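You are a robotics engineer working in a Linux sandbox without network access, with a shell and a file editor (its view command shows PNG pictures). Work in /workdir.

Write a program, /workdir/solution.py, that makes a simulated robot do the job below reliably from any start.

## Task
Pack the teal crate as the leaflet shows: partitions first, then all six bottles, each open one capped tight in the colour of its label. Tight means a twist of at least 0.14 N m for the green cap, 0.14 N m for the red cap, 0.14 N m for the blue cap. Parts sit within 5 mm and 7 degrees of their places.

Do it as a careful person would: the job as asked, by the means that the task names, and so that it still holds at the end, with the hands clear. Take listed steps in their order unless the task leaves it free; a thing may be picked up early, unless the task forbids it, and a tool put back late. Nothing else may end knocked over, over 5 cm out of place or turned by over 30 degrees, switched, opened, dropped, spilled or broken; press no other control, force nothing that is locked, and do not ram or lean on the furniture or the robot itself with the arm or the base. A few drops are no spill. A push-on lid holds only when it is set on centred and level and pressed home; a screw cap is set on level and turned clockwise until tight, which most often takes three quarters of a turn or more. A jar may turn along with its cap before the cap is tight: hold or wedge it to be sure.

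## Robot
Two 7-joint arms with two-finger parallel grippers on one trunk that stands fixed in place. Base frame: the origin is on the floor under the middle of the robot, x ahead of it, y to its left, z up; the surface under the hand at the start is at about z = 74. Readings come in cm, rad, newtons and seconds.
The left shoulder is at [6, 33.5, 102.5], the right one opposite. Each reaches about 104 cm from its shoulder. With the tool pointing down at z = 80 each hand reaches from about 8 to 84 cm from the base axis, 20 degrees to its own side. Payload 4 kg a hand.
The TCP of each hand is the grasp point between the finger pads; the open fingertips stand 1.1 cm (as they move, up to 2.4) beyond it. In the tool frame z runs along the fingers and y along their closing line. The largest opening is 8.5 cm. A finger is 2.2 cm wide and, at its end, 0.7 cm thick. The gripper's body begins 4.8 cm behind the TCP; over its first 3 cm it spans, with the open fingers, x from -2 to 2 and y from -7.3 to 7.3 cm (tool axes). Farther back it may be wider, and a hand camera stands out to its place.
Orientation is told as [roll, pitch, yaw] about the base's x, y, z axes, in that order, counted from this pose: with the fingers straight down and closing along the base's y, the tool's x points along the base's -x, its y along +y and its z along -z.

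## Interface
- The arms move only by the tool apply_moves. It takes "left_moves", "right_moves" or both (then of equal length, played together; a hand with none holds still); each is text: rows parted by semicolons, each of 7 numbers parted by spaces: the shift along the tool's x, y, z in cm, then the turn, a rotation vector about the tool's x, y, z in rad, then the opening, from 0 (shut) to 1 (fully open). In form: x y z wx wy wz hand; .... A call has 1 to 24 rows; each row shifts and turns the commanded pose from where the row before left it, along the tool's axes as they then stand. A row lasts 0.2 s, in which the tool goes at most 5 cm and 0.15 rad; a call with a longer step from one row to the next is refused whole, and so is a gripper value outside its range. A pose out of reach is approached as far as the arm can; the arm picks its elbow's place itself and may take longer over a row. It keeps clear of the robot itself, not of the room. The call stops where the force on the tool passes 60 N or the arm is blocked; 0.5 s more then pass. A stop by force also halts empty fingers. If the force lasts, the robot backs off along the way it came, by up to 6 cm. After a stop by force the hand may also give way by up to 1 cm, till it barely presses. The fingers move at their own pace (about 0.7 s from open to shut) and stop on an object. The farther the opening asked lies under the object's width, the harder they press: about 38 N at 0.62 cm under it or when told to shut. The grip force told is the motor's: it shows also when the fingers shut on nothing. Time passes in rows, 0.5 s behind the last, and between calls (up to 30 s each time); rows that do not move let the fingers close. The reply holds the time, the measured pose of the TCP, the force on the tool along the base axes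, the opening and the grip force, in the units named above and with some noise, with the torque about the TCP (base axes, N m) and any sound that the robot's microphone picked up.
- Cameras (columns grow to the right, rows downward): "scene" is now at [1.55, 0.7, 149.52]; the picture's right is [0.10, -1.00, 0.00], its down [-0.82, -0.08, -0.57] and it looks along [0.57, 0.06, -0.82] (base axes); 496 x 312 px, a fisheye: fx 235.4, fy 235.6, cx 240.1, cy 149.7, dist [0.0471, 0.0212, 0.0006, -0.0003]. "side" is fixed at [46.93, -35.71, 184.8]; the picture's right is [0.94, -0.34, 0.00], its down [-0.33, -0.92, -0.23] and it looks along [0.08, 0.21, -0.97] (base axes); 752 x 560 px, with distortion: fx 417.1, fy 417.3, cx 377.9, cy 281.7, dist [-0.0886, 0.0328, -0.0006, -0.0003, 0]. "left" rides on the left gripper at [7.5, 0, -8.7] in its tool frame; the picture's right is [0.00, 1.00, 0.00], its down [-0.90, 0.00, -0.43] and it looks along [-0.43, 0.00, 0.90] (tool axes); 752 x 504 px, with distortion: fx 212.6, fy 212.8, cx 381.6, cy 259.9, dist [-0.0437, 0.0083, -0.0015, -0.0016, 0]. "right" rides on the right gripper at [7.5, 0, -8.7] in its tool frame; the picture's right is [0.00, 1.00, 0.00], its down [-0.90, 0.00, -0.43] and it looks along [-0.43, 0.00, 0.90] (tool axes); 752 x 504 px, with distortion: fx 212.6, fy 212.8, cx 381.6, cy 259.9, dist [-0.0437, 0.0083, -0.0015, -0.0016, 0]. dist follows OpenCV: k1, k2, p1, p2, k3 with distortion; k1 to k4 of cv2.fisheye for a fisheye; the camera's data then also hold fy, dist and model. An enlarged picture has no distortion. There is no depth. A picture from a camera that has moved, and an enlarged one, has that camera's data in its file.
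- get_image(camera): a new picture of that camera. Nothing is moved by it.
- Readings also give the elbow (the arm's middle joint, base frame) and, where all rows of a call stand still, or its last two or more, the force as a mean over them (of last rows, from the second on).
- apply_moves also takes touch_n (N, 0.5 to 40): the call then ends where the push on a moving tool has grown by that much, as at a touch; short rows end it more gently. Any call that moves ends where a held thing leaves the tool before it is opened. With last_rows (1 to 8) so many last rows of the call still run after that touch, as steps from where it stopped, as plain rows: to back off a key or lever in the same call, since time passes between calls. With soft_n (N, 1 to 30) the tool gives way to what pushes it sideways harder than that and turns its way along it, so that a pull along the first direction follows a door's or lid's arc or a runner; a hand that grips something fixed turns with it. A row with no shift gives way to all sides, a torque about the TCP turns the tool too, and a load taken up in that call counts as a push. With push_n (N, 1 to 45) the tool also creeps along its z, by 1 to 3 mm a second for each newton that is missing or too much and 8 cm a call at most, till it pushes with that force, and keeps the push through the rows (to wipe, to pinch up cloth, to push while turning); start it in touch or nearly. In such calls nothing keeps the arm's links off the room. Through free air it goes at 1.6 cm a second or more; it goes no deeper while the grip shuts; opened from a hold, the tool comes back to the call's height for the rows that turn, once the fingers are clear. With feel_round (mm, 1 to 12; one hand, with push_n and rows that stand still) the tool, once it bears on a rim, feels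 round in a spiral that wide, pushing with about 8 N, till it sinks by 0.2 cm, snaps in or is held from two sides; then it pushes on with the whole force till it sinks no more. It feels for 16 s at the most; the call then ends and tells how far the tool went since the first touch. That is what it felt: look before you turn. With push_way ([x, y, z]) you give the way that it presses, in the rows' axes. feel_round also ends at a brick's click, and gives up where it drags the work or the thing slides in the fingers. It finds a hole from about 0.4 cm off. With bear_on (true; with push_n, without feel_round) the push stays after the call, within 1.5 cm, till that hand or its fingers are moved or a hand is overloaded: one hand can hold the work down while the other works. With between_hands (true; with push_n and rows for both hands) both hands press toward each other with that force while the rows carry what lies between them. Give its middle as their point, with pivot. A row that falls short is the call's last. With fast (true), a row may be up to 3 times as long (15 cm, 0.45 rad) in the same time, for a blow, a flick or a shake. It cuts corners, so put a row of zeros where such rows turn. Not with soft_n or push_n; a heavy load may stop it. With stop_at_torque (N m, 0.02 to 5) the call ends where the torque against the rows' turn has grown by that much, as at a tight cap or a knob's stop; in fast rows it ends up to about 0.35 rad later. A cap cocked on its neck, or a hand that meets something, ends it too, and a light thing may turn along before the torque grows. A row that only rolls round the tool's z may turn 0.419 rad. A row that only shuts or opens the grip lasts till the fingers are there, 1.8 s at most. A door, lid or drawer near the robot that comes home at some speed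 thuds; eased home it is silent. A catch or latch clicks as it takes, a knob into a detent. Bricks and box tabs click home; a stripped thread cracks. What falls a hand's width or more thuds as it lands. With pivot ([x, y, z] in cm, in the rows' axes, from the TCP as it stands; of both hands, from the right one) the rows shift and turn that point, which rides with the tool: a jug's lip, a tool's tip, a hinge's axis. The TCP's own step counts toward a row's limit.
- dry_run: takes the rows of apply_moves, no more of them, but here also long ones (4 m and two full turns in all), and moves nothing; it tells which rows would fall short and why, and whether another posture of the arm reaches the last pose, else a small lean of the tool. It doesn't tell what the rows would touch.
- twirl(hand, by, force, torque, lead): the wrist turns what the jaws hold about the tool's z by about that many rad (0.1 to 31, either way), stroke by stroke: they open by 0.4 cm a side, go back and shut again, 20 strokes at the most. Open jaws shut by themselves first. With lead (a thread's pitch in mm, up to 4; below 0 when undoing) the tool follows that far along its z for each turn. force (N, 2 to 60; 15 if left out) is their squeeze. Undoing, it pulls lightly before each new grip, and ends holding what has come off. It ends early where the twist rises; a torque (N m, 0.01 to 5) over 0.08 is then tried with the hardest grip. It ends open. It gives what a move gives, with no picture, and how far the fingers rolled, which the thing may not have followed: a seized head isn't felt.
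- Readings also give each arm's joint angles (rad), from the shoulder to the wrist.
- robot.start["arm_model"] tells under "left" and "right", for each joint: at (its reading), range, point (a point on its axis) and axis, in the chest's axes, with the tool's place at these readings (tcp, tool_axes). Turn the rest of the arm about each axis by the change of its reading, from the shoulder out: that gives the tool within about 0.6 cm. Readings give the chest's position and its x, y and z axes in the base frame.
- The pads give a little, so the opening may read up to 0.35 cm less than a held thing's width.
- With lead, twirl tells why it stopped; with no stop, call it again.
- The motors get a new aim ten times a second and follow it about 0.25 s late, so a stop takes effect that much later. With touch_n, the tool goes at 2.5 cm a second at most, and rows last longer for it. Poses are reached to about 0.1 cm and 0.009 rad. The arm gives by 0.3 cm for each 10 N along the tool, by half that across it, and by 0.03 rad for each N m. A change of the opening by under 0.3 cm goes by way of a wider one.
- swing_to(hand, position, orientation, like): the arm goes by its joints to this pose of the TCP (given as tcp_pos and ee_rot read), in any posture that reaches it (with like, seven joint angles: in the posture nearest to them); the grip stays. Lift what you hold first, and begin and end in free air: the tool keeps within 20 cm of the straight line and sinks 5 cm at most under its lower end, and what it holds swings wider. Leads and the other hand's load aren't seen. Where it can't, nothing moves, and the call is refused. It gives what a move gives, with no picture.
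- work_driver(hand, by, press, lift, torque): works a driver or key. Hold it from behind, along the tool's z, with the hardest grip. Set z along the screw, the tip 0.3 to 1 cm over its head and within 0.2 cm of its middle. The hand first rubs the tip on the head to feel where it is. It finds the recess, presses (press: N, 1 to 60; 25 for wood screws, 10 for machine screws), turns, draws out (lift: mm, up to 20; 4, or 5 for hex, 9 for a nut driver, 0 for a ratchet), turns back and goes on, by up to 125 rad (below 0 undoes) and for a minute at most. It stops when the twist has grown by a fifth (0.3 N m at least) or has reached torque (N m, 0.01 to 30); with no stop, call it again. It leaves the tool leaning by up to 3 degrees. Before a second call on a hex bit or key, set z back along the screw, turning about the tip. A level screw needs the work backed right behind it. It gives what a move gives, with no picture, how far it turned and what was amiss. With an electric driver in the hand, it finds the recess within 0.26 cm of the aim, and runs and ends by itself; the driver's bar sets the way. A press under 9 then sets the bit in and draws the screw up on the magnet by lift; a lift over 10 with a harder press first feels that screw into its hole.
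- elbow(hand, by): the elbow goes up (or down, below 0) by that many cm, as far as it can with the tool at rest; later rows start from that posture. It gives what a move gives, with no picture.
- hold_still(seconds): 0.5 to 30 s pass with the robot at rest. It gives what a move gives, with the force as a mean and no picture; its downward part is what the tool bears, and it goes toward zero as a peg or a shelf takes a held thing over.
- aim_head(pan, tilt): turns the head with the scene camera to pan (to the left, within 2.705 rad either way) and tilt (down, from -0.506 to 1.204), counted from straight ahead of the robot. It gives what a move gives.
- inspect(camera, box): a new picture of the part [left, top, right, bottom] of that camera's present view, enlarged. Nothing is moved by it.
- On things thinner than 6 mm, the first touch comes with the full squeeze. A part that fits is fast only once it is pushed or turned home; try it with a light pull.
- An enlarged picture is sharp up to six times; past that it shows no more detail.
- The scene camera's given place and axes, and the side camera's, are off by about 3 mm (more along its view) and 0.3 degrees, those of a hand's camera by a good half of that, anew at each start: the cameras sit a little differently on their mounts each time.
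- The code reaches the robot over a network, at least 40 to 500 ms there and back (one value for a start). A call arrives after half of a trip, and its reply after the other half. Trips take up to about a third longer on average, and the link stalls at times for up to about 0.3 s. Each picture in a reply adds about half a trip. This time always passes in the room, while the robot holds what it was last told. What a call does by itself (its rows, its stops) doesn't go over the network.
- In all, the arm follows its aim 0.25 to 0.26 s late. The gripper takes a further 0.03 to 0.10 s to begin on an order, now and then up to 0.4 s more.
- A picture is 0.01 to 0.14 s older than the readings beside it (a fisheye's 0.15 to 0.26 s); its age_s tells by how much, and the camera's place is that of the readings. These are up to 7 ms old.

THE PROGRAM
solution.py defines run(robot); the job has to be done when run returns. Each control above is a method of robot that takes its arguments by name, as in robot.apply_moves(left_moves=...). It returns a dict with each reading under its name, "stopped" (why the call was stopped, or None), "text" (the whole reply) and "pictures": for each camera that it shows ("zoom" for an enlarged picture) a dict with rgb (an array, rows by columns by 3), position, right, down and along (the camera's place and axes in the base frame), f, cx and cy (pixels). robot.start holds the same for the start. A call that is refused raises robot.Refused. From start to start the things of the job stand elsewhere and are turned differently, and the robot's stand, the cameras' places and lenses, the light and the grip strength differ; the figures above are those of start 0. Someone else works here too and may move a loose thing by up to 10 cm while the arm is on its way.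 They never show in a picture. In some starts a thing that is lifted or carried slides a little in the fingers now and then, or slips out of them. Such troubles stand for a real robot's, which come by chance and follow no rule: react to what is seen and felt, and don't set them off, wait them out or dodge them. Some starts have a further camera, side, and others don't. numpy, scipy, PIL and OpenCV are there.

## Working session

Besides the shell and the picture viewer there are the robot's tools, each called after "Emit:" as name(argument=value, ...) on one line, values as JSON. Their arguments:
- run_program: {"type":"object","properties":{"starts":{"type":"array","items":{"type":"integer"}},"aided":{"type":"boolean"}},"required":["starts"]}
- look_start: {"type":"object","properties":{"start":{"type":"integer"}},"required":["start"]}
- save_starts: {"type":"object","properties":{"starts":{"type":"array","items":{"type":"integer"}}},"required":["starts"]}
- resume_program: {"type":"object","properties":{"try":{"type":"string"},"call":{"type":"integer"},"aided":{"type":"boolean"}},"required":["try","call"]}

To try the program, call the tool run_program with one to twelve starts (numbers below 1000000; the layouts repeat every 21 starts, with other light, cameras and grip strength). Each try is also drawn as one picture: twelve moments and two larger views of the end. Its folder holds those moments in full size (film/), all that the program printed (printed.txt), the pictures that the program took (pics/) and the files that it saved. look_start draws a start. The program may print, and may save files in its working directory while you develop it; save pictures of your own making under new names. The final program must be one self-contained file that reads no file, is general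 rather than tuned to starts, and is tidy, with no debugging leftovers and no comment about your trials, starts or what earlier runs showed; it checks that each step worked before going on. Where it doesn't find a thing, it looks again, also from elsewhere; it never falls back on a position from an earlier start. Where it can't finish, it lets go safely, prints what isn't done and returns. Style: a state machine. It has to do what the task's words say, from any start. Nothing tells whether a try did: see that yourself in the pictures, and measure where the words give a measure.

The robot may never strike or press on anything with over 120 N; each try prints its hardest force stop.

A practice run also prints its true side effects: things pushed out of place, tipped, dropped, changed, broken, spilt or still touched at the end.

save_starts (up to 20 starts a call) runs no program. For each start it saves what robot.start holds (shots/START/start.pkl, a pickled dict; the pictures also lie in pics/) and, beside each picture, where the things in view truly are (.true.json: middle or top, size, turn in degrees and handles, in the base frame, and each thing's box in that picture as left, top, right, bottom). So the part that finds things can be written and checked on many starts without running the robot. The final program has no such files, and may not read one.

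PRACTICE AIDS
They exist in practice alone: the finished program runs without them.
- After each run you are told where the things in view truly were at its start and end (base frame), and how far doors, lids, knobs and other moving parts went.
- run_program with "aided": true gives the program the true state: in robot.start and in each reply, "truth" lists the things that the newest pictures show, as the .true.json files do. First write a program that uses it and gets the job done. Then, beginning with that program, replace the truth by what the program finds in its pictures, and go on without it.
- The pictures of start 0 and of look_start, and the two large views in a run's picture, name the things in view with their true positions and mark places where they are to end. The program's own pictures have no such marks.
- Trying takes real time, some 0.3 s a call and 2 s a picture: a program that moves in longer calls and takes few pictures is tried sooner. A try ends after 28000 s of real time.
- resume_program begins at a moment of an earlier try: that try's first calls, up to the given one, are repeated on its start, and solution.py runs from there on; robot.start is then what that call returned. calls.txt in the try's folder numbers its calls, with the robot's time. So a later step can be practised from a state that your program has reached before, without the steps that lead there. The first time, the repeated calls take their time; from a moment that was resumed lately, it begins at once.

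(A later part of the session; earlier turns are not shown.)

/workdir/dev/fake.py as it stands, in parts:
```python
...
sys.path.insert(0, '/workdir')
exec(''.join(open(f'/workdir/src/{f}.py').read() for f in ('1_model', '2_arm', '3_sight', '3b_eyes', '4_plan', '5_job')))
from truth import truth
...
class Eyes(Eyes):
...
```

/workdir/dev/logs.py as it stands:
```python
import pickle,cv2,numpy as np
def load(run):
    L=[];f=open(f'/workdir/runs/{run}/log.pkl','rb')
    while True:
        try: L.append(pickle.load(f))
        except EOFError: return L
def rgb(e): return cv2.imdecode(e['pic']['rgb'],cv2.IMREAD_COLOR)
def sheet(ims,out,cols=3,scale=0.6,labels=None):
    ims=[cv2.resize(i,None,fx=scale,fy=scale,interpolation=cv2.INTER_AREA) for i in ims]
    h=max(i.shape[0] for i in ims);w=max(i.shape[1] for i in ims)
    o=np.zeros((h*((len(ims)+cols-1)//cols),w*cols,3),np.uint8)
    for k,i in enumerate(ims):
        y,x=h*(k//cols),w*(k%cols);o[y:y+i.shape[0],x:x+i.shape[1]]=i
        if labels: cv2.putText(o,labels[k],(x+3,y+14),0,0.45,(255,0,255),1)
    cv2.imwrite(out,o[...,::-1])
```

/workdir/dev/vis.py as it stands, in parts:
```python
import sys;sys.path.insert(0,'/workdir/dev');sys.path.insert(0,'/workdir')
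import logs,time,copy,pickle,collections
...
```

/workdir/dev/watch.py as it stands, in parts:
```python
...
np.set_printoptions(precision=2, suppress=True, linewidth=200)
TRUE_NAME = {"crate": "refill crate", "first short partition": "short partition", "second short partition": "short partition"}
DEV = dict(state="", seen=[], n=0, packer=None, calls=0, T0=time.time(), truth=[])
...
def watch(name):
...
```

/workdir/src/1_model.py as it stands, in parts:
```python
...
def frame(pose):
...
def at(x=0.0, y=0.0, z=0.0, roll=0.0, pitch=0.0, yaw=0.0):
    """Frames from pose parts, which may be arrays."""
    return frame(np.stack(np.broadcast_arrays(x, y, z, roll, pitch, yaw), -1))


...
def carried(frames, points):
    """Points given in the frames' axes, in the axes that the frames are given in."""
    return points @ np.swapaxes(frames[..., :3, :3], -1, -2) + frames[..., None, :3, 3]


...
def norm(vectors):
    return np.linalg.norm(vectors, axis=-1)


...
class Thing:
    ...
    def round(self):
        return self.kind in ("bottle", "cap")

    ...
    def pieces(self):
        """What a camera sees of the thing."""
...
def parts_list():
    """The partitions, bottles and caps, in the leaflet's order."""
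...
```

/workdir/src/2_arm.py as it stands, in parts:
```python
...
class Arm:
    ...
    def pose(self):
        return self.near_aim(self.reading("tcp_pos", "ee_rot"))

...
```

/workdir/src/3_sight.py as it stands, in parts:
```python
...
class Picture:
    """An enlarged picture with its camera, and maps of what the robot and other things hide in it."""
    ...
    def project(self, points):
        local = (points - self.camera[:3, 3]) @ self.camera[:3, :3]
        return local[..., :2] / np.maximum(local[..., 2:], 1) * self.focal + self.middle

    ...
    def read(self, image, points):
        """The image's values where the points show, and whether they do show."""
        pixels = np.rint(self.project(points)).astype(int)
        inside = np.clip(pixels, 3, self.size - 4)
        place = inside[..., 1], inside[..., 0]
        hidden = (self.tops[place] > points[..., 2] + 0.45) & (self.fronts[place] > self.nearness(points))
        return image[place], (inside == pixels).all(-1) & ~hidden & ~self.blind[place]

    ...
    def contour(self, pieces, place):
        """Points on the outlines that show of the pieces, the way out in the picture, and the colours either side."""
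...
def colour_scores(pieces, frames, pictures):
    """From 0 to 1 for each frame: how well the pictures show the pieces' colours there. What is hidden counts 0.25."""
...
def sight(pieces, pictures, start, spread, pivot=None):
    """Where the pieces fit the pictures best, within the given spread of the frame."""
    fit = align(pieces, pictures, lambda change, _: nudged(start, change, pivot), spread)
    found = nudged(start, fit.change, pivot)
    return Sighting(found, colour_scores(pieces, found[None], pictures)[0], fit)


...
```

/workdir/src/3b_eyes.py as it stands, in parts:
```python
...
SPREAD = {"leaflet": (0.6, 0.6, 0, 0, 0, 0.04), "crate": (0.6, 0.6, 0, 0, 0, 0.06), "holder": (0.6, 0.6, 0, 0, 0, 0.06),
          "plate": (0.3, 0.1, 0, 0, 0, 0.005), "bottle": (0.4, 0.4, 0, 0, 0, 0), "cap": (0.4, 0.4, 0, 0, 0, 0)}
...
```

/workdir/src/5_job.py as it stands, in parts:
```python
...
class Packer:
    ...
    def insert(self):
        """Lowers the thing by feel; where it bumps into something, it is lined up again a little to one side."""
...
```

```bash
cd /workdir && cat > dev/show.sh <<'EOF'
#!/bin/sh
# show.sh run from to : the log between two robot times, short
awk -v a=$2 -v b=$3 '/^ *[0-9]+\.[0-9] c[0-9]+ /{on=($1>=a && $1<=b)} on' /workdir/runs/$1/log.txt | grep -v '^     \.\.' | grep -v choose_part | sed -e 's/the force on the tool changed by.*/touch/' -e 's/; the commanded pose.*//' -e 's/  */ /g' | cut -c1-170
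EOF
chmod +x dev/show.sh; dev/show.sh 018_start4 115 560 | grep -v "see#.*: ok.*(bottle|cap)" | grep -Ev "see#[0-9]+ .*(bottle|cap|leaflet): ok" | head -190
```

```text
 137.8 c45 approach [long partition] real 201
 see#23 partition holder: ok 0.67=0.85*0.79 n156 [71.83 30.15 -1.4 ] err [0.03 0.05 0. ] yaw -0.2
 see#23 long partition: ok 0.53=0.90*0.59 n96 [75.54 30.79 -1.4 ] err [0.04 0.09 0. ] yaw -0.3
 141.1 c49 grasp [long partition] real 212
 see#24 partition holder: ok 0.44=0.74*0.59 n124 [71.78 30.05 -1.4 ] err [-0.02 -0.05 0. ] yaw -0.1
 see#24 long partition: ok 0.65=0.80*0.82 n80 [75.48 30.69 -1.4 ] err [-0.02 -0.01 0. ] yaw -0.2
 move done off [-0.01 0.02 0.06 -0. 0. -0. ] F [-0.5 -0.3 -0.3] T [ 0.04 -0.01 0. ] w 2.63
 157.4 c60 lift [long partition] real 227
 inhand#25 vs plan [ 0.01 -0.05 0.17] 0.1 w 0.27 plan: err [0. 0. 0.04] yaw -0.0 seen: err [-0.04 -0.03 -0.14] yaw -0.0
 161.2 c63 carry [long partition] real 235
 inhand#26 vs plan [ 0.01 -0.05 0.21] 0.2 w 0.27 plan: err [ 0.02 -0.04 0.02] yaw -0.0 seen: err [-0.03 -0.06 -0.2 ] yaw -0.0
 171.2 c68 line_up [long partition] real 252
 inhand#29 vs plan [-0.04 -0.06 0.26] 0.2 w 0.27 plan: err [-0.03 -0.08 0.64] yaw -0.1 seen: err [-0.09 -0.05 0.38] yaw -0.1
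 see#30 crate: ok 0.75=0.81*0.92 n158 [59.76 -2.64 -1.54] err [-0.04 -0.04 0. ] yaw -0.4
 see#31 crate: ok 0.64=0.71*0.90 n124 [59.76 -2.66 -1.54] err [-0.04 -0.06 0. ] yaw -0.4
 173.9 c72 insert [long partition] real 260
 move done off [-0.1 0.06 0.01 0. 0. 0.01] F [ 0.7 0.1 -1.1] T [ 0.01 -0.03 0.02] w 0.27
 move done off [ 0.03 -0.05 0.04 0. -0. -0. ] F [ 0.2 0.1 -0.4] T [-0.03 0.01 0.02] w 0.27
 stop: 80 stopped in row 15 (left hand): touch
 move stopped off [ 0.07 -0.04 1.29 0. 0. -0. ] F [-0.4 -0.2 0. ] T [-0.07 0.04 -0.08] w 0.27
 190.7 c81 line_up [long partition] real 276
 inhand#32 vs plan [-0.04 -0.05 0.25] 0.1 w 0.27 plan: err [-0.05 -0.05 0.71] yaw 0.4 seen: err [-0.1 -0.02 0.46] yaw 0.4
 see#33 crate: ok 0.64=0.71*0.91 n124 [59.77 -2.64 -1.54] err [-0.03 -0.04 0. ] yaw 0.5
 190.7 c83 insert [long partition] real 280
 move done off [ 0.08 -0.04 -0.06 0. 0. -0. ] F [ 0.2 -0.4 -0.7] T [0. 0.01 0. ] w 0.27
 move done off [-0.09 0.11 0.11 0. 0. -0. ] F [ 0.1 -0.9 -0.8] T [ 0. -0.03 0.01] w 0.27
 stop: 91 stopped in row 16 (left hand): touch
 move stopped off [-0.07 0.01 1.29 -0.01 0. -0. ] F [0.2 0.7 0.4] T [-0.02 0.02 0.04] w 0.27
 208.2 c92 line_up [long partition] real 300
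 inhand#34 vs plan [-0.04 -0.06 0.23] 0.1 w 0.27 plan: err [-0.01 -0.07 0.74] yaw 0.4 seen: err [-0.07 -0.04 0.5 ] yaw 0.4
 see#35 crate: ok 0.64=0.70*0.91 n124 [59.69 -2.68 -1.54] err [-0.01 -0.08 0. ] yaw 0.6
 208.2 c94 insert [long partition] real 305
 move done off [ 0.11 0.12 0.03 0. -0. -0. ] F [ 0.3 -0.6 -0.3] T [ 0. -0.04 0.01] w 0.27
 move done off [-0.06 -0.06 -0.01 0. -0. -0. ] F [-0.2 0. -0.1] T [ 0.01 -0.01 0.03] w 0.27
 stop: 102 stopped in row 15 (left hand): touch
 move stopped off [-0.06 -0.03 1.29 0. 0. -0. ] F [-0.9 -0.2 0.3] T [-0.06 0. -0.01] w 0.27
 225.6 c103 line_up [long partition] real 326
 inhand#36 vs plan [-0.04 -0.06 0.28] 0.2 w 0.27 plan: err [-0.03 -0. 0.67] yaw 0.5 seen: err [-0.1 0.03 0.38] yaw 0.5
 see#37 crate: ok 0.64=0.70*0.91 n124 [59.55 -2.5 -1.54] err [-0.05 0. 0. ] yaw 0.5
 225.6 c105 insert [long partition] real 331
 move done off [-0.03 -0.04 0.04 -0.01 -0. -0. ] F [0. 0.1 0.3] T [ 0.02 -0.01 0.01] w 0.27
 move done off [ 0.09 -0.04 0.1 -0.01 0. -0. ] F [0.4 0.6 0.5] T [-0.01 0.03 0.01] w 0.27
 stop: 111 stopped in row 17 (left hand): touch
 move stopped off [ 0.09 -0.05 1.27 -0.01 0. -0. ] F [0.4 0.7 0.8] T [-0.02 0.01 -0.03] w 0.27
 241.2 c112 line_up [long partition] real 348
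 inhand#38 vs plan [-0.04 -0.06 0.25] 0.2 w 0.27 plan: err [ 0.1 -0.01 0.68] yaw 0.5 seen: err [0.03 0.02 0.42] yaw 0.5
 see#39 crate: ok 0.64=0.71*0.90 n124 [59.57 -2.59 -1.54] err [-0.03 0.01 0. ] yaw 0.5
 241.2 c114 insert [long partition] real 352
 move done off [-0.12 0.01 -0. 0. -0. -0. ] F [-0.2 -0.3 -0.5] T [-0.02 -0.04 -0.01] w 0.27
 move done off [ 0.02 0.02 -0.08 -0. -0. -0. ] F [ 0. -0.8 -0.1] T [-0.01 0.01 -0.02] w 0.27
 stop: 122 stopped in row 17 (left hand): touch
 move stopped off [ 0.08 0.01 1.28 -0.01 -0. -0. ] F [-0.4 0. -0.2] T [ 0. 0. -0.01] w 0.27
 258.8 c123 line_up [long partition] real 373
 inhand#40 vs plan [-0.04 -0.06 0.21] 0.1 w 0.27 plan: err [-0.05 -0.05 0.65] yaw 0.4 seen: err [-0.11 -0.02 0.44] yaw 0.4
 see#41 crate: ok 0.64=0.71*0.91 n124 [59.4 -2.6 -1.54] err [-0.1 -0. 0. ] yaw 0.5
 258.8 c125 insert [long partition] real 376
 move done off [-0.15 -0.01 0.02 0. 0. 0. ] F [ 0.8 -0.7 0. ] T [ 0.01 -0.02 0.02] w 0.27
 move done off [0.04 0.03 0.01 0. 0. 0. ] F [ 0.1 0. -0.9] T [0.04 0.04 0.02] w 0.27
 stop: 136 stopped in row 17 (left hand): touch
 move stopped off [0.04 0.02 1.27 0. 0. 0. ] F [-0.5 0.2 0.3] T [0.03 0.02 0.02] w 0.27
 279.4 c137 line_up [long partition] real 399
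 inhand#42 vs plan [-0.04 -0.06 0.25] 0.2 w 0.27 plan: err [ 0.02 -0.02 0.75] yaw -0.3 seen: err [-0.04 0.01 0.5 ] yaw -0.3
 see#43 crate: ok 0.61=0.70*0.87 n124 [59.59 -2.58 -1.54] err [-0.01 -0.08 0. ] yaw -0.2
 279.4 c139 insert [long partition] real 404
 move done off [-0.05 0.14 0.05 0. -0. -0. ] F [-0.3 0. 1.5] T [0.11 0.09 0.04] w 0.27
 move done off [ 0.03 -0.19 0.26 -0. -0.01 -0. ] F [-0.3 -1.6 4.2] T [0.26 0.05 0.04] w 0.27
 stop: 147 stopped in row 5 (left hand): touch
 move stopped off [ 0.05 -0.2 5.18 0. 0. -0. ] F [-0.8 -1. 1. ] T [0.06 0.01 0.02] w 0.27
 293.8 c148 line_up [long partition] real 421
 inhand#44 vs plan [-0.11 -0.07 0.44] 0.3 w 0.27 plan: err [ 0.05 -0.51 0.44] yaw -0.3 TILT 16 seen: err [-0.02 -0.42 -0.01] yaw -0.3 TILT 16
 see#45 crate: ok 0.64=0.70*0.91 n122 [59.56 -1.92 -1.54] err [-0.04 -0.02 0. ] yaw -0.4
 293.8 c150 insert [long partition] real 426
 move done off [-0.02 0.02 -0.03 -0. 0. 0. ] F [ 0.5 -0.9 -0.2] T [-0.02 0.04 -0.02] w 0.27
 move done off [-0.06 0.12 0.06 -0. 0. 0. ] F [0.5 0.4 0.1] T [ 0.03 0. -0.01] w 0.27
 stop: 156 stopped in row 7 (left hand): touch
 move stopped off [ 0.02 0.07 4.57 -0. -0. 0. ] F [-1.5 -0.3 0.4] T [ 0.01 -0.03 0.02] w 0.27
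 TROUBLE it does not go into its place
 306.6 c157 recover [long partition] real 441
 move done off [-0.05 0.02 -0.22 0.01 0. 0. ] F [ 0.9 -0.1 0.8] T [ 0.03 0. -0.01] w 0.27
 stop: 161 stopped in row 7 (left hand): touch
 move stopped off [-0.02 0.06 3.17 0.01 0. 0. ] F [-0.2 0.2 0.9] T [-0.02 -0.02 0.02] w 0.27
 see#49 crate: ok 0.69=0.78*0.88 n334 [59.66 -1.8 -1.55] err [ 0.06 -0. 0. ] yaw 0.4
 see#49 partition holder: ok 0.67=0.86*0.77 n124 [71.81 30.04 -1.4 ] err [ 0.11 -0.06 0. ] yaw -0.3
 327.7 c169 look_in_crate [long partition] real 490
 see#50 crate: ok 0.83=0.90*0.93 n243 [59.56 -1.82 -1.55] err [-0.04 -0.02 0. ] yaw 0.4
 see#51 long partition: NO 0.00=0.02*0.03 n96 [59.54 -1.81 -1.55] err [-15.66 -33.91 -0.1 ] yaw -8.6
 see#55 crate: ok 0.72=0.81*0.88 n415 [59.55 -1.79 -1.54] err [-0.05 0.01 0. ] yaw 0.5
 see#55 partition holder: ok 0.52=0.87*0.59 n143 [71.66 30.06 -1.4 ] err [-0.04 -0.04 0. ] yaw -0.4
 359.9 c178 find_partitions [long partition] real 544
 see#56 partition holder: ok 0.71=0.86*0.83 n144 [71.77 30.09 -1.4 ] err [ 0.07 -0.01 0. ] yaw -0.3
 see#57 long partition: ok 0.51=0.89*0.57 n96 [75.21 32.1 -1.4 ] err [0.01 0. 0. ] yaw -0.5
 see#57 first short partition: ok 0.75=0.93*0.82 n96 [72.08 28.11 -1.4 ] err [-0.02 0.01 0. ] yaw -0.2
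 see#57 second short partition: ok 0.57=0.92*0.62 n96 [67.66 31.34 -1.4 ] err [ 0.06 -0.06 0. ] yaw -0.3
 389.9 c183 approach [long partition] real 570
 see#60 partition holder: ok 0.65=0.84*0.77 n155 [71.76 30.09 -1.4 ] err [ 0.06 -0.01 0. ] yaw -0.2
 see#60 long partition: ok 0.52=0.86*0.60 n84 [75.18 32.1 -1.4 ] err [-0.02 -0. 0. ] yaw -0.3
 393.6 c187 grasp [long partition] real 582
 see#61 partition holder: ok 0.43=0.75*0.57 n128 [71.74 30.06 -1.4 ] err [ 0.04 -0.04 0. ] yaw -0.1
 see#61 long partition: ok 0.62=0.75*0.83 n72 [75.17 32.07 -1.4 ] err [-0.03 -0.03 0. ] yaw -0.2
 move done off [-0.02 -0.02 0.02 0. -0. 0. ] F [ 0.3 -0.2 1.3] T [ 0. 0.02 -0.01] w 2.65
 405.8 c194 lift [long partition] real 594
 inhand#62 vs plan [-0.02 -0.05 0.21] 0.1 w 0.29 plan: err [-0.03 -0.04 0.05] yaw -0.3 seen: err [-0.08 -0.03 -0.16] yaw -0.3
 409.5 c197 carry [long partition] real 601
 inhand#63 vs plan [-0.02 -0.05 0.19] 0.1 w 0.29 plan: err [-0. -0.09 0.03] yaw -0.3 seen: err [-0.05 -0.08 -0.17] yaw -0.3
 419.9 c202 line_up [long partition] real 620
 inhand#66 vs plan [-0.01 -0.05 0.13] 0.0 w 0.29 plan: err [-0.01 -0.05 0.07] yaw -0.4 seen: err [-0.07 -0.04 -0.06] yaw -0.4
 see#67 crate: ok 0.75=0.81*0.92 n157 [59.62 -1.83 -1.54] err [ 0.02 -0.03 0. ] yaw 0.5
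 see#68 crate: ok 0.64=0.70*0.91 n124 [59.6 -1.84 -1.54] err [-0. -0.04 0. ] yaw 0.5
 422.6 c206 insert [long partition] real 629
 move done off [-0.06 -0.09 -0.02 -0. 0. 0. ] F [-0.7 0. -0.5] T [0. 0.04 0.01] w 0.29
 move done off [-0.03 0.02 0.06 0. 0. 0. ] F [ 0.2 -0.1 -0.1] T [0. 0.04 0.03] w 0.29
 stop: 214 stopped in row 20 (left hand): touch
 move stopped off [-0.03 0.01 0.64 -0. -0. 0. ] F [0.4 0.8 0.5] T [ 0. 0.02 -0.01] w 0.29
 438.1 c214 release [long partition] real 648
 see#69 long partition: ok 0.74=0.87*0.85 n96 [59.57 -1.77 -1.54] err [-0.03 0.03 0. ] yaw -0.4
 443.2 c218 approach [first short partition] real 654
 see#72 partition holder: ok 0.55=0.92*0.60 n161 [71.64 30.09 -1.4 ] err [-0.06 -0.01 0. ] yaw -0.0
 see#72 first short partition: ok 0.69=0.92*0.75 n96 [71.95 28.13 -1.4 ] err [-0.05 0.03 0. ] yaw -0.0
 446.4 c222 grasp [first short partition] real 664
 see#73 partition holder: ok 0.46=0.71*0.65 n115 [71.67 30.05 -1.4 ] err [-0.03 -0.05 0. ] yaw -0.1
 see#73 first short partition: ok 0.69=0.93*0.74 n96 [71.94 28.1 -1.4 ] err [-0.06 0. 0. ] yaw -0.1
 move done off [ 0.02 -0.03 0.07 0. 0. 0. ] F [ 0.3 -0.1 -0.2] T [-0.04 0.01 0.01] w 2.65
 462.6 c233 lift [first short partition] real 675
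 inhand#74 vs plan [-0.02 -0.05 0.19] -0.3 w 0.27 plan: err [ 0.05 -0.04 0. ] yaw -0.1 seen: err [-0.01 -0.02 -0.19] yaw -0.1
 466.3 c236 carry [first short partition] real 680
 inhand#75 vs plan [-0.07 -0.05 -0.07] -0.4 w 0.27 plan: err [ 0. -0.06 0.02] yaw -0.0 seen: err [-0.06 0.02 0.1 ] yaw -0.0
 475.5 c241 line_up [first short partition] real 695
 inhand#78 vs plan [-0.01 0. -0.1 ] -0.0 w 0.27 plan: err [0.07 0.04 0.2 ] yaw -0.5 TILT 2 seen: err [0.08 0.04 0.3 ] yaw -0.5 TILT 2
 see#79 crate: ok 0.70=0.86*0.82 n208 [59.61 -1.77 -1.54] err [0.01 0.03 0. ] yaw 0.6
 see#80 crate: ok 0.64=0.70*0.92 n166 [59.54 -1.77 -1.54] err [-0.06 0.03 0. ] yaw 0.6
 478.3 c245 insert [first short partition] real 702
 move done off [-0.07 0.02 -0.01 -0. -0. 0. ] F [-0.1 -0.9 0.4] T [-0.01 -0.04 -0.02] w 0.27
 move done off [-0.13 -0.01 -0.02 -0. -0. -0. ] F [-0.2 -0.5 -0.6] T [-0.01 0.02 0. ] w 0.27
 stop: 251 stopped in row 14 (left hand): touch
 move stopped off [-0.08 -0.04 1.21 -0. -0. -0. ] F [0.8 0.3 0.8] T [ 0. -0.04 -0.03] w 0.27
 492.9 c252 line_up [first short partition] real 715
 inhand#81 vs plan [ 0.02 0.05 -0.22] 0.3 w 0.27 plan: err [ 0. -0.04 0.18] yaw -0.5 TILT 2 seen: err [-0.03 -0.09 0.41] yaw -0.5 TILT 2
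 see#82 crate: ok 0.55=0.70*0.79 n169 [59.38 -1.72 -1.54] err [-0.02 -0.02 0. ] yaw -0.4
 492.9 c254 insert [first short partition] real 719
 move done off [-0.08 -0.01 -0.07 -0. 0. -0. ] F [ 0.6 -0.1 0.4] T [ 0.03 0.02 -0.02] w 0.27
 move done off [ 0.05 -0.03 0.01 -0. 0. -0. ] F [ 0.7 0.6 -0.8] T [-0.03 -0.02 0.01] w 0.27
 stop: 264 stopped in row 14 (left hand): touch
 move stopped off [ 0.03 -0.07 1.35 -0. -0. 0.01] F [0.1 0.6 1.8] T [-0.02 -0.18 -0.05] w 0.27
 512.2 c265 line_up [first short partition] real 736
 inhand#83 vs plan [ 0.05 0.11 -0.37] 0.7 w 0.27 plan: err [ 0.02 -0.04 0.14] yaw 0.1 TILT 3 seen: err [-0.06 -0.15 0.51] yaw 0.1 TILT 3
 see#84 crate: ok 0.62=0.70*0.90 n169 [59.34 -1.53 -1.53] err [-0.06 0.07 0. ] yaw 0.1
 512.2 c267 insert [first short partition] real 740
 stop: 269 stopped in row 3 (left hand): touch
 move stopped off [-0.06 0.07 0.17 0. 0. 0. ] F [-0.7 0.7 0.8] T [ 0.03 -0.06 0.01] w 0.27
 516.4 c270 line_up [first short partition] real 744
 inhand#85 vs plan [ 0.07 0.16 -0.59] 1.0 w 0.27 plan: err [-0.03 0. 0.13] yaw 0.1 TILT 3 seen: err [-0.14 -0.16 0.72] yaw 0.1 TILT 3
 see#86 crate: ok 0.61=0.71*0.85 n172 [59.35 -1.54 -1.53] err [-0.05 0.06 0. ] yaw 0.1
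 516.4 c272 insert [first short partition] real 748
 move done off [-0.06 -0.07 -0.07 -0. -0. -0. ] F [-0.2 -1.1 -0.5] T [-0.05 -0.05 -0.03] w 0.27
 move done off [ 0.02 -0.06 0.02 0. -0. 0. ] F [0.1 1.4 0.1] T [0.02 0.02 0.02] w 0.27
 stop: 278 stopped in row 16 (left hand): touch
 move stopped off [ 0. -0.07 1.38 0. -0. 0. ] F [-0.5 0.5 2.9] T [ 0.01 -0.19 0.01] w 0.27
 532.1 c279 line_up [first short partition] real 765
 inhand#87 vs plan [ 0.09 0.21 -0.76] 1.3 w 0.27 plan: err [-0.05 0.02 -0.02] yaw 0.0 seen: err [-0.19 -0.19 0.74] yaw 0.0
 see#88 crate: ok 0.56=0.68*0.82 n166 [59.38 -1.31 -1.53] err [-0.02 -0.01 0. ] yaw 0.1
 532.1 c281 insert [first short partition] real 769
 move done off [ 0.09 0.01 0.15 0. -0. -0. ] F [ 0.5 -0.6 1.1] T [-0.03 -0.14 -0.03] w 0.27
 stop: 291 stopped in row 5 (left hand): touch
 move stopped off [-0.02 0.02 1.92 -0. 0. 0. ] F [0.9 1.1 1.4] T [ 0.01 -0.1 0.01] w 0.27
 544.7 c292 line_up [first short partition] real 784
 inhand#89 vs plan [ 0.11 0.26 -0.91] 1.5 w 0.27 plan: err [-0.03 0.06 -0.05] yaw 0.1 TILT 1 seen: err [-0.2 -0.2 0.86] yaw 0.1 TILT 1
 see#90 crate: ok 0.59=0.65*0.91 n169 [59.5 -1.23 -1.54] err [-0. 0.07 0. ] yaw 0.5
 544.7 c294 insert [first short partition] real 788
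 stop: 296 stopped in row 3 (left hand): touch
 move stopped off [-0.01 0.08 0.33 -0. 0.01 0. ] F [1.1 0.3 0.2] T [ 0.03 -0.04 0. ] w 0.27
 548.9 c297 line_up [first short partition] real 792
 inhand#91 vs plan [ 0.13 0.31 -1.1 ] 1.8 w 0.27 plan: err [-0.05 0.01 -0.06] yaw -0.4 TILT 1 seen: err [-0.26 -0.3 1.04] yaw -0.4 TILT 1
 TROUBLE it has slid too far in the fingers
 548.9 c298 recover [first short partition] real 794
 move done off [ 0.03 -0.23 0.24 0. -0.01 -0.01] F [-0.3 -0.2 0.8] T [-0.01 0.03 -0.01] w 0.27
 stop: 301 stopped in row 19 (left hand): touch
 move stopped off [ 0.07 -0.1 0.6 -0. -0.01 -0. ] F [ 0.1 0.5 -0.3] T [-0.01 0.01 -0.01] w 0.27
 see#95 crate: ok 0.63=0.71*0.88 n333 [59.63 -1.26 -1.55] err [0.03 0.04 0. ] yaw 0.1
 see#95 partition holder: ok 0.66=0.84*0.78 n136 [71.6 30.09 -1.4 ] err [-0. -0.01 0. ] yaw -0.3
```

```bash
cd /workdir && dev/show.sh 018_start0 115 560 | grep -Ev "see#[0-9]+ .*(bottle|cap|leaflet|holder|crate): ok" | grep -v "move done" | head -120
```

```text
 136.8 c45 approach [long partition] real 190
 see#23 long partition: ok 0.57=0.92*0.62 n96 [75.56 20.38 -1.22] err [0.06 0.08 0. ] yaw 0.0
 140.8 c49 grasp [long partition] real 202
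 see#24 long partition: ok 0.71=0.84*0.84 n80 [75.54 20.34 -1.22] err [0.04 0.04 0. ] yaw 0.1
 157.7 c61 lift [long partition] real 217
 inhand#25 vs plan [0.06 0.01 0.03] 0.1 w 0.27 plan: err [-0.03 0.07 0.03] yaw 0.0 seen: err [ 0.01 0.02 -0. ] yaw 0.0
 161.4 c64 carry [long partition] real 223
 inhand#26 vs plan [0.05 0.01 0.07] 0.1 w 0.27 plan: err [-0.04 0.06 0.08] yaw 0.0 TILT 1 seen: err [-0.01 0.01 0.01] yaw 0.0 TILT 1
 172.9 c69 line_up [long partition] real 243
 inhand#29 vs plan [ 0.06 0.01 -0.06] 0.0 w 0.27 plan: err [-0.13 0.04 0.05] yaw -0.3 seen: err [-0.08 0.01 0.1 ] yaw -0.3
 175.8 c73 insert [long partition] real 251
 stop: 79 stopped in row 20 (left hand): touch
 move stopped off [-0.13 0.02 0.63 0. 0. 0. ] F [-0.2 0.7 0.2] T [-0.01 0.01 0.02] w 0.27
 189.1 c79 release [long partition] real 264
 see#32 long partition: ok 0.72=0.88*0.82 n96 [55.72 -3.11 -0.69] err [-0.08 0.09 0. ] yaw -0.4
 194.2 c83 approach [first short partition] real 270
 see#35 first short partition: ok 0.82=0.93*0.89 n96 [72.58 17.19 -1.22] err [-0.02 0.09 0. ] yaw -0.0
 198.9 c87 grasp [first short partition] real 281
 see#36 first short partition: ok 0.82=0.93*0.89 n96 [72.58 17.17 -1.22] err [-0.02 0.07 0. ] yaw 0.1
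 213.1 c96 lift [first short partition] real 293
 inhand#37 vs plan [-0.01 0.02 0.01] 0.1 w 0.28 plan: err [-0.02 0.07 0.04] yaw 0.1 seen: err [-0.01 0.07 0.04] yaw 0.1
 216.8 c99 carry [first short partition] real 299
 inhand#38 vs plan [-0.03 0.01 0.04] 0.3 w 0.28 plan: err [-0. 0.06 0.04] yaw 0.1 seen: err [0. 0.08 0. ] yaw 0.1
 stop: 103 stopped in row 10 (left hand): the held thing left the tool
 sound: ['heard: thud']
 move stopped off [17.95 15.84 -0.03 -0.05 0.03 0.88] F [-0.4 0.4 -1. ] T [ 0.13 -0.04 0.01] w 0.0
 TROUBLE the left hand did not get through: stopped in row 10 (left hand): the held thing left the tool
 221.8 c103 recover [first short partition] real 312
 227.1 c111 look_in_crate [first short partition] real 338
 see#46 first short partition: NO 0.00=0.03*0.04 n96 [53.76 -1.31 0.88] err [-13.94 -20.91 -0.1 ] yaw -59.5
 257.5 c120 find_partitions [first short partition] real 381
 see#52 first short partition: ok 0.60=0.93*0.65 n96 [72.6 17.11 -1.23] err [-0. 0.01 0. ] yaw -0.3
 see#52 second short partition: ok 0.59=0.91*0.65 n96 [67.64 19.62 -1.23] err [-0.06 0.02 0. ] yaw -0.2
 287.6 c125 approach [first short partition] real 405
 see#55 first short partition: ok 0.79=0.93*0.85 n96 [72.61 17.14 -1.23] err [0.01 0.04 0. ] yaw -0.2
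 290.3 c129 grasp [first short partition] real 416
 see#56 first short partition: ok 0.82=0.93*0.89 n96 [72.62 17.13 -1.22] err [0.02 0.03 0. ] yaw -0.2
 302.3 c136 lift [first short partition] real 426
 inhand#57 vs plan [ 0.04 0.02 -0. ] 0.1 w 0.27 plan: err [-0.05 0.05 0.05] yaw -0.3 seen: err [-0.01 0.02 0.05] yaw -0.3
 306.0 c139 carry [first short partition] real 433
 inhand#58 vs plan [0.01 0.02 0.02] 0.3 w 0.27 plan: err [-0.05 0.07 0.08] yaw -0.3 seen: err [-0.02 0.05 0.06] yaw -0.3
 313.6 c143 line_up [first short partition] real 449
 inhand#61 vs plan [0.03 0.02 0. ] 0.0 w 0.27 plan: err [0.09 0.06 0.09] yaw -0.3 seen: err [0.08 0.02 0.09] yaw -0.3
 316.4 c147 insert [first short partition] real 459
 stop: 153 stopped in row 19 (left hand): touch
 move stopped off [-0.01 0.02 0.63 0. 0. 0. ] F [-0.5 0.2 -0.3] T [ 0.02 -0.02 0.01] w 0.27
 329.4 c153 release [first short partition] real 474
 see#64 first short partition: ok 0.81=0.93*0.88 n96 [53.71 -1.37 0.88] err [0.01 0.03 0. ] yaw -0.3
 334.5 c157 approach [second short partition] real 482
 see#67 second short partition: ok 0.78=0.93*0.85 n96 [67.66 19.59 -1.22] err [-0.04 -0.01 0. ] yaw -0.2
 346.8 c161 grasp [second short partition] real 503
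 see#68 second short partition: ok 0.74=0.93*0.79 n96 [67.66 19.5 -1.22] err [-0.04 -0.1 0. ] yaw -0.0
 360.7 c170 lift [second short partition] real 517
 inhand#69 vs plan [ 0.01 -0. 0.06] 0.0 w 0.28 plan: err [ 0.06 -0.1 0. ] yaw -0.2 seen: err [ 0.05 -0.08 -0.06] yaw -0.2
 364.4 c173 carry [second short partition] real 525
 inhand#70 vs plan [ 0.01 -0. 0.07] 0.0 w 0.28 plan: err [ 0.08 -0.05 0.05] yaw -0.2 seen: err [ 0.07 -0.03 -0.01] yaw -0.2
 371.9 c177 line_up [second short partition] real 543
 inhand#73 vs plan [-0.05 -0. -0.27] -0.2 w 0.28 plan: err [-0.1 -0.16 0.53] yaw -0.3 TILT 7 seen: err [-0.14 -0.21 0.8 ] yaw -0.3 TILT 7
 374.4 c181 insert [second short partition] real 552
 stop: 190 stopped in row 6 (left hand): touch
 move stopped off [ 0.01 -0. 1.47 -0. -0. -0. ] F [-0.5 -0.2 0.3] T [ 0.02 0. -0.03] w 0.28
 385.8 c191 line_up [second short partition] real 566
 inhand#76 vs plan [-0.05 0. -0.27] -0.2 w 0.28 plan: err [-0.14 -0.2 0.5 ] yaw -0.3 TILT 7 seen: err [-0.18 -0.25 0.77] yaw -0.3 TILT 7
 385.8 c193 insert [second short partition] real 571
 stop: 203 stopped in row 7 (left hand): touch
 move stopped off [-0. -0.02 1.5 -0. 0. -0. ] F [-0.5 0.4 0.8] T [ 0.04 0.01 -0.01] w 0.28
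 398.2 c204 line_up [second short partition] real 587
 inhand#78 vs plan [-0.06 0. -0.27] -0.2 w 0.28 plan: err [-0.16 -0.19 0.52] yaw -0.3 TILT 7 seen: err [-0.2 -0.24 0.79] yaw -0.3 TILT 7
 398.2 c206 insert [second short partition] real 591
 stop: 216 stopped in row 6 (left hand): touch
 move stopped off [-0.11 -0.04 1.46 -0. 0. 0. ] F [-0.8 0.1 0.3] T [ 0.03 -0.02 0.02] w 0.28
 410.8 c217 line_up [second short partition] real 607
 inhand#80 vs plan [-0.06 0. -0.27] -0.2 w 0.28 plan: err [-0.21 -0.24 0.49] yaw -0.3 TILT 7 seen: err [-0.25 -0.29 0.76] yaw -0.3 TILT 7
 410.8 c219 insert [second short partition] real 611
 stop: 226 stopped in row 8 (left hand): touch
 move stopped off [-0.08 -0.1 1.49 0. 0. -0. ] F [-1.2 -0.3 1.1] T [ 0.05 -0.02 -0.01] w 0.28
 420.8 c227 line_up [second short partition] real 623
 inhand#82 vs plan [-0.06 0. -0.27] -0.2 w 0.28 plan: err [-0.15 -0.19 0.55] yaw 0.2 TILT 7 seen: err [-0.19 -0.24 0.82] yaw 0.2 TILT 7
 420.8 c229 insert [second short partition] real 628
 stop: 236 stopped in row 7 (left hand): touch
 move stopped off [ 0.01 -0.09 1.48 -0. -0. 0.01] F [ 0.4 -0.4 0.7] T [ 0.02 -0.01 0. ] w 0.28
 430.5 c237 line_up [second short partition] real 640
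 inhand#84 vs plan [-0.06 0. -0.27] -0.1 w 0.28 plan: err [-0.15 -0.21 0.56] yaw -0.3 TILT 7 seen: err [-0.2 -0.26 0.83] yaw -0.3 TILT 7
 430.5 c239 insert [second short partition] real 644
 stop: 249 stopped in row 8 (left hand): touch
 move stopped off [-0.07 0.02 1.47 0. 0. 0. ] F [-0.6 -0.3 -0.1] T [0.03 0. 0. ] w 0.28
 443.2 c250 line_up [second short partition] real 659
 inhand#86 vs plan [-0.06 0. -0.27] -0.1 w 0.28 plan: err [-0.13 -0.21 0.5 ] yaw -0.5 TILT 7 seen: err [-0.17 -0.27 0.77] yaw -0.5 TILT 7
 443.2 c252 insert [second short partition] real 663
 stop: 262 stopped in row 8 (left hand): touch
 move stopped off [-0.06 0.05 1.43 0. 0. 0. ] F [1. 0.4 0.7] T [ 0. -0.04 0.02] w 0.28
 455.9 c263 line_up [second short partition] real 675
 inhand#88 vs plan [-0.06 0. -0.27] -0.1 w 0.28 plan: err [-0.2 -0.22 0.52] yaw -0.5 TILT 7 seen: err [-0.25 -0.27 0.79] yaw -0.5 TILT 7
 455.9 c265 insert [second short partition] real 679
 stop: 274 stopped in row 9 (left hand): touch
 move stopped off [0.04 0.02 1.53 0. 0. 0. ] F [-0.7 0.6 1.7] T [ 0.03 -0.01 0. ] w 0.28
 TROUBLE it does not go into its place
 468.1 c275 recover [second short partition] real 689
 stop: 278 stopped in row 14 (left hand): touch
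 move stopped off [-0.03 -0.02 1.68 0. 0. -0. ] F [ 0.1 0.3 -0.4] T [-0.05 0.01 -0.01] w 0.28
 487.9 c286 look_in_crate [second short partition] real 726
 see#95 second short partition: NO 0.00=0.03*0.04 n96 [57.75 -4.63 0.87] err [ 4.15 -3.33 0. ] yaw 0.0
 514.4 c295 find_partitions [second short partition] real 763
 see#101 second short partition: ok 0.59=0.92*0.64 n96 [67.43 20.05 -1.23] err [0.03 0.05 0. ] yaw -0.4
 545.0 c300 approach [second short partition] real 785
 see#104 second short partition: ok 0.78=0.93*0.84 n96 [67.44 19.99 -1.23] err [ 0.04 -0.01 0. ] yaw -0.3
 555.7 c304 grasp [second short partition] real 800
 see#105 second short partition: ok 0.72=0.93*0.78 n96 [67.44 19.95 -1.23] err [ 0.04 -0.05 0. ] yaw -0.3
```

```bash
cd /workdir && for r in 018_start0 018_start1 018_start3 018_start4; do echo $r; dev/show.sh $r 0 2000 | grep -E "inhand|TRUE MOVE|left the tool|sound|TROUBLE" | sed -e 's/seen: err.*//' | awk '{print}' | grep -vE "err \[ ?-?0\.(0[0-9]*|1[0-9]*)? +-?0\.(0[0-9]*|1[0-9]*)? +-?0\.(0[0-9]*|1[0-5]*)? ?\]( yaw [-0-9.]+)? $" | cut -c1-150 | head -40; done
```

```text
018_start0
 inhand#26 vs plan [0.05 0.01 0.07] 0.1 w 0.27 plan: err [-0.04 0.06 0.08] yaw 0.0 TILT 1 
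 stop: 103 stopped in row 10 (left hand): the held thing left the tool
 sound: ['heard: thud']
 TROUBLE the left hand did not get through: stopped in row 10 (left hand): the held thing left the tool
 inhand#73 vs plan [-0.05 -0. -0.27] -0.2 w 0.28 plan: err [-0.1 -0.16 0.53] yaw -0.3 TILT 7 
 inhand#76 vs plan [-0.05 0. -0.27] -0.2 w 0.28 plan: err [-0.14 -0.2 0.5 ] yaw -0.3 TILT 7 
 inhand#78 vs plan [-0.06 0. -0.27] -0.2 w 0.28 plan: err [-0.16 -0.19 0.52] yaw -0.3 TILT 7 
 inhand#80 vs plan [-0.06 0. -0.27] -0.2 w 0.28 plan: err [-0.21 -0.24 0.49] yaw -0.3 TILT 7 
 inhand#82 vs plan [-0.06 0. -0.27] -0.2 w 0.28 plan: err [-0.15 -0.19 0.55] yaw 0.2 TILT 7 
 inhand#84 vs plan [-0.06 0. -0.27] -0.1 w 0.28 plan: err [-0.15 -0.21 0.56] yaw -0.3 TILT 7 
 inhand#86 vs plan [-0.06 0. -0.27] -0.1 w 0.28 plan: err [-0.13 -0.21 0.5 ] yaw -0.5 TILT 7 
 inhand#88 vs plan [-0.06 0. -0.27] -0.1 w 0.28 plan: err [-0.2 -0.22 0.52] yaw -0.5 TILT 7 
 TROUBLE it does not go into its place
 inhand#149 vs plan [-0.19 0.02 -0.25] 1.0 w 3.12 plan: err [-0.04 0.03 -0.17] 
 inhand#150 vs plan [-0.18 0.03 -0.25] 1.0 w 3.12 plan: err [-0.07 0.04 -0.22] 
 TROUBLE the soy sauce bottle is not where it was
 TROUBLE the soy sauce bottle is not where it was
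 TROUBLE the soy sauce bottle is not where it was
 TROUBLE the soy sauce bottle is not where it was
 TROUBLE the soy sauce bottle is not where it was
 TROUBLE the soy sauce bottle is not where it was
018_start1
 inhand#29 vs plan [-0.01 -0.03 0.14] 0.1 w 0.3 plan: err [0.08 0.05 0.54] yaw -0.2 
 inhand#38 vs plan [-0.02 -0. -0.11] -0.1 w 0.3 plan: err [-0.1 0.21 -0.03] yaw 0.1 
 TROUBLE the ketchup bottle is not where it was
 inhand#93 vs plan [-0.15 -0.01 -0.03] 1.0 w 3.12 plan: err [-0.06 0. 0.08] TILT 1 
 TROUBLE the hand cannot bring it to its place
 TROUBLE it slipped out of the fingers
 TROUBLE the hand cannot bring it to its place
 TROUBLE the hand cannot bring it to its place
 TROUBLE the soy sauce bottle is not where it was
 TROUBLE the soy sauce bottle is not where it was
 TROUBLE the soy sauce bottle is not where it was
 TROUBLE the soy sauce bottle is not where it was
 TROUBLE the soy sauce bottle is not where it was
 TROUBLE the soy sauce bottle is not where it was
018_start3
 inhand#29 vs plan [-0.01 0.03 0.03] 0.0 w 0.26 plan: err [ 0.01 -0.03 0.13] yaw 0.1 TILT 6 
 inhand#41 vs plan [ 0.02 0. -0.02] -0.5 w 0.29 plan: err [ 0.02 -0. 0.01] yaw -0.2 TILT 5 
 inhand#53 vs plan [ 0.02 0.04 -0.01] 0.3 w 0.26 plan: err [ 0.08 0.11 -0.07] yaw 0.2 TILT 5 
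 TROUBLE the fish sauce bottle is not where it was
 TROUBLE the vinegar bottle is not where it was
 TROUBLE the vinegar bottle is not where it was
 TROUBLE the vinegar bottle is not where it was
 TROUBLE the vinegar bottle is not where it was
 TROUBLE the vinegar bottle is not where it was
 TROUBLE the vinegar bottle is not where it was
018_start4
 inhand#29 vs plan [-0.04 -0.06 0.26] 0.2 w 0.27 plan: err [-0.03 -0.08 0.64] yaw -0.1 
 inhand#32 vs plan [-0.04 -0.05 0.25] 0.1 w 0.27 plan: err [-0.05 -0.05 0.71] yaw 0.4 
 inhand#34 vs plan [-0.04 -0.06 0.23] 0.1 w 0.27 plan: err [-0.01 -0.07 0.74] yaw 0.4 
 inhand#36 vs plan [-0.04 -0.06 0.28] 0.2 w 0.27 plan: err [-0.03 -0. 0.67] yaw 0.5 
 inhand#38 vs plan [-0.04 -0.06 0.25] 0.2 w 0.27 plan: err [ 0.1 -0.01 0.68] yaw 0.5 
 inhand#40 vs plan [-0.04 -0.06 0.21] 0.1 w 0.27 plan: err [-0.05 -0.05 0.65] yaw 0.4 
 inhand#42 vs plan [-0.04 -0.06 0.25] 0.2 w 0.27 plan: err [ 0.02 -0.02 0.75] yaw -0.3 
 inhand#44 vs plan [-0.11 -0.07 0.44] 0.3 w 0.27 plan: err [ 0.05 -0.51 0.44] yaw -0.3 TILT 16 
 TROUBLE it does not go into its place
 inhand#78 vs plan [-0.01 0. -0.1 ] -0.0 w 0.27 plan: err [0.07 0.04 0.2 ] yaw -0.5 TILT 2 
 inhand#81 vs plan [ 0.02 0.05 -0.22] 0.3 w 0.27 plan: err [ 0. -0.04 0.18] yaw -0.5 TILT 2 
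 inhand#83 vs plan [ 0.05 0.11 -0.37] 0.7 w 0.27 plan: err [ 0.02 -0.04 0.14] yaw 0.1 TILT 3 
 inhand#85 vs plan [ 0.07 0.16 -0.59] 1.0 w 0.27 plan: err [-0.03 0. 0.13] yaw 0.1 TILT 3 
 inhand#89 vs plan [ 0.11 0.26 -0.91] 1.5 w 0.27 plan: err [-0.03 0.06 -0.05] yaw 0.1 TILT 1 
 inhand#91 vs plan [ 0.13 0.31 -1.1 ] 1.8 w 0.27 plan: err [-0.05 0.01 -0.06] yaw -0.4 TILT 1 
 TROUBLE it has slid too far in the fingers
 inhand#120 vs plan [-0.02 -0.05 0.2 ] -0.2 w 0.27 plan: err [ 0.03 0.05 -0.03] yaw -0.3 TILT 2 
 inhand#121 vs plan [-0.07 -0.05 -0.06] -0.4 w 0.27 plan: err [-0.01 0.04 0.04] yaw -0.3 TILT 3 
 inhand#124 vs plan [-0.05 -0.05 0.06] -0.4 w 0.27 plan: err [-0.04 -0.09 0.46] yaw 0.2 TILT 4 
 TROUBLE the ketchup bottle is not where it was
 TROUBLE the ketchup bottle is not where it was
 TROUBLE the ketchup bottle is not where it was
 TROUBLE the ketchup bottle is not where it was
 TROUBLE the ketchup bottle is not where it was
 TROUBLE the ketchup bottle is not where it was
```

```bash
cd /workdir && cat > dev/w.py <<'EOF'
"""Offline access to the pictures logged by watch.py."""
import sys;sys.path.insert(0,'/workdir/dev');sys.path.insert(0,'/workdir')
import logs,time,copy,pickle,collections,glob,os
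exec(''.join(open(f'/workdir/src/{f}.py').read() for f in('1_model','2_arm','3_sight','3b_eyes','4_plan')))
np.set_printoptions(precision=2,suppress=True,linewidth=170)
TRUE_NAME={"crate":"refill crate","first short partition":"short partition","second short partition":"short partition"}
def things_of(e):
    T=[Thing('leaflet','leaflet','paper'),Thing('crate','crate','teal')]+parts_list()+[Thing('partition holder','holder','wood')]
    D={t.name:t for t in T}
    for t in T: t.frame,b,t.capped=e['belief'][t.name][:3];t.base=b and D[b]
    return D
def true_item(e,thing,near=None):
    c=[t for t in e['seen'] if t['name']==TRUE_NAME.get(thing.name,thing.name)]
    near=thing.position if near is None else near
    return min(c,key=lambda t:norm(np.subtract(t['centre'],near)))
def true_of(e,thing,near=None):
    t=true_item(e,thing,near)
    F=at(*t['centre'][:2],t['centre'][2]-t['size'][2]/2,yaw=np.radians(t['yaw']))
    if thing.kind in('bottle','cap'): F=at(*F[:3,3])
    elif thing.frame is not None and F[:3,0]@thing.frame[:3,0]<0: F=F@at(yaw=np.pi)
    if abs(F[2,3]-74)<0.08: F[2,3]=74
    return F
def picture(e):
    d=dict(e['pic']);d['rgb']=logs.rgb(e)
    p=Picture(d,e['cam'],e['solids']);p.raw=d['rgb'];p.rgb/=e['table'];return p
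def mask(pics,T,thing):
    o=Eyes.__new__(Eyes);o.things=list(T.values());o.mask(pics,thing)
def draw(p,pieces,F,col=(255,0,255),im=None,r=10):
    im=p.raw.copy() if im is None else im
    P,o,c=p.contour(pieces,F)
    for u in p.project(carried(F,P)): cv2.circle(im,(int(u[0]*16),int(u[1]*16)),r,col,-1,cv2.LINE_AA,4)
    return im
EOF
cat > dev/s1.py <<'EOF'
exec(open('/workdir/dev/w.py').read())
ims=[];lab=[]
for run,names in (('018_start1',('ketchup bottle','soy sauce bottle','chilli sauce bottle')),('018_start3',('vinegar bottle','fish sauce bottle')),('018_start4',('ketchup bottle',)),('018_start0',('soy sauce bottle','vinegar bottle'))):
    L=logs.load(run)
    for n in names:
        E=[e for e in L if e['name']==n and e['tag']=='approach']
        e=E[2];T=things_of(e);t=T[n];p=picture(e);mask([p],T,t);F=true_of(e,t)
        s=sight(t.pieces(),[p],F,SPREAD['bottle'])
        print(run,n,e['n'],round(s.score,2),round(s.fit.quality,2),[round(colour_scores([q],F[None],[p])[0],2) for q in t.pieces()],p.raw.shape)
        ims.append(draw(p,t.pieces(),F));lab.append(n)
logs.sheet(ims,'tmp/a.png',cols=4,scale=0.62,labels=lab)
EOF
python dev/s1.py
```

```text
018_start1 ketchup bottle 59 0.1 0.23 [np.float64(0.25), np.float64(0.41), np.float64(0.49), np.float64(0.86)] (503, 752, 3)
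018_start1 soy sauce bottle 171 0.06 0.23 [np.float64(0.25), np.float64(0.31), np.float64(0.61)] (503, 752, 3)
018_start1 chilli sauce bottle 98 0.11 0.33 [np.float64(0.14), np.float64(0.6), np.float64(0.46), np.float64(0.22)] (503, 752, 3)
018_start3 vinegar bottle 115 0.08 0.26 [np.float64(0.17), np.float64(0.42), np.float64(0.74)] (503, 752, 3)
018_start3 fish sauce bottle 73 0.14 0.42 [np.float64(0.25), np.float64(0.33), np.float64(0.22), np.float64(0.89)] (503, 752, 3)
018_start4 ketchup bottle 130 0.08 0.22 [np.float64(0.25), np.float64(0.17), np.float64(0.61), np.float64(0.83)] (503, 752, 3)
018_start0 soy sauce bottle 178 0.05 0.21 [np.float64(0.07), np.float64(0.43), np.float64(0.58)] (503, 752, 3)
018_start0 vinegar bottle 161 0.21 0.34 [np.float64(0.6), np.float64(0.5), np.float64(0.86)] (503, 752, 3)
```

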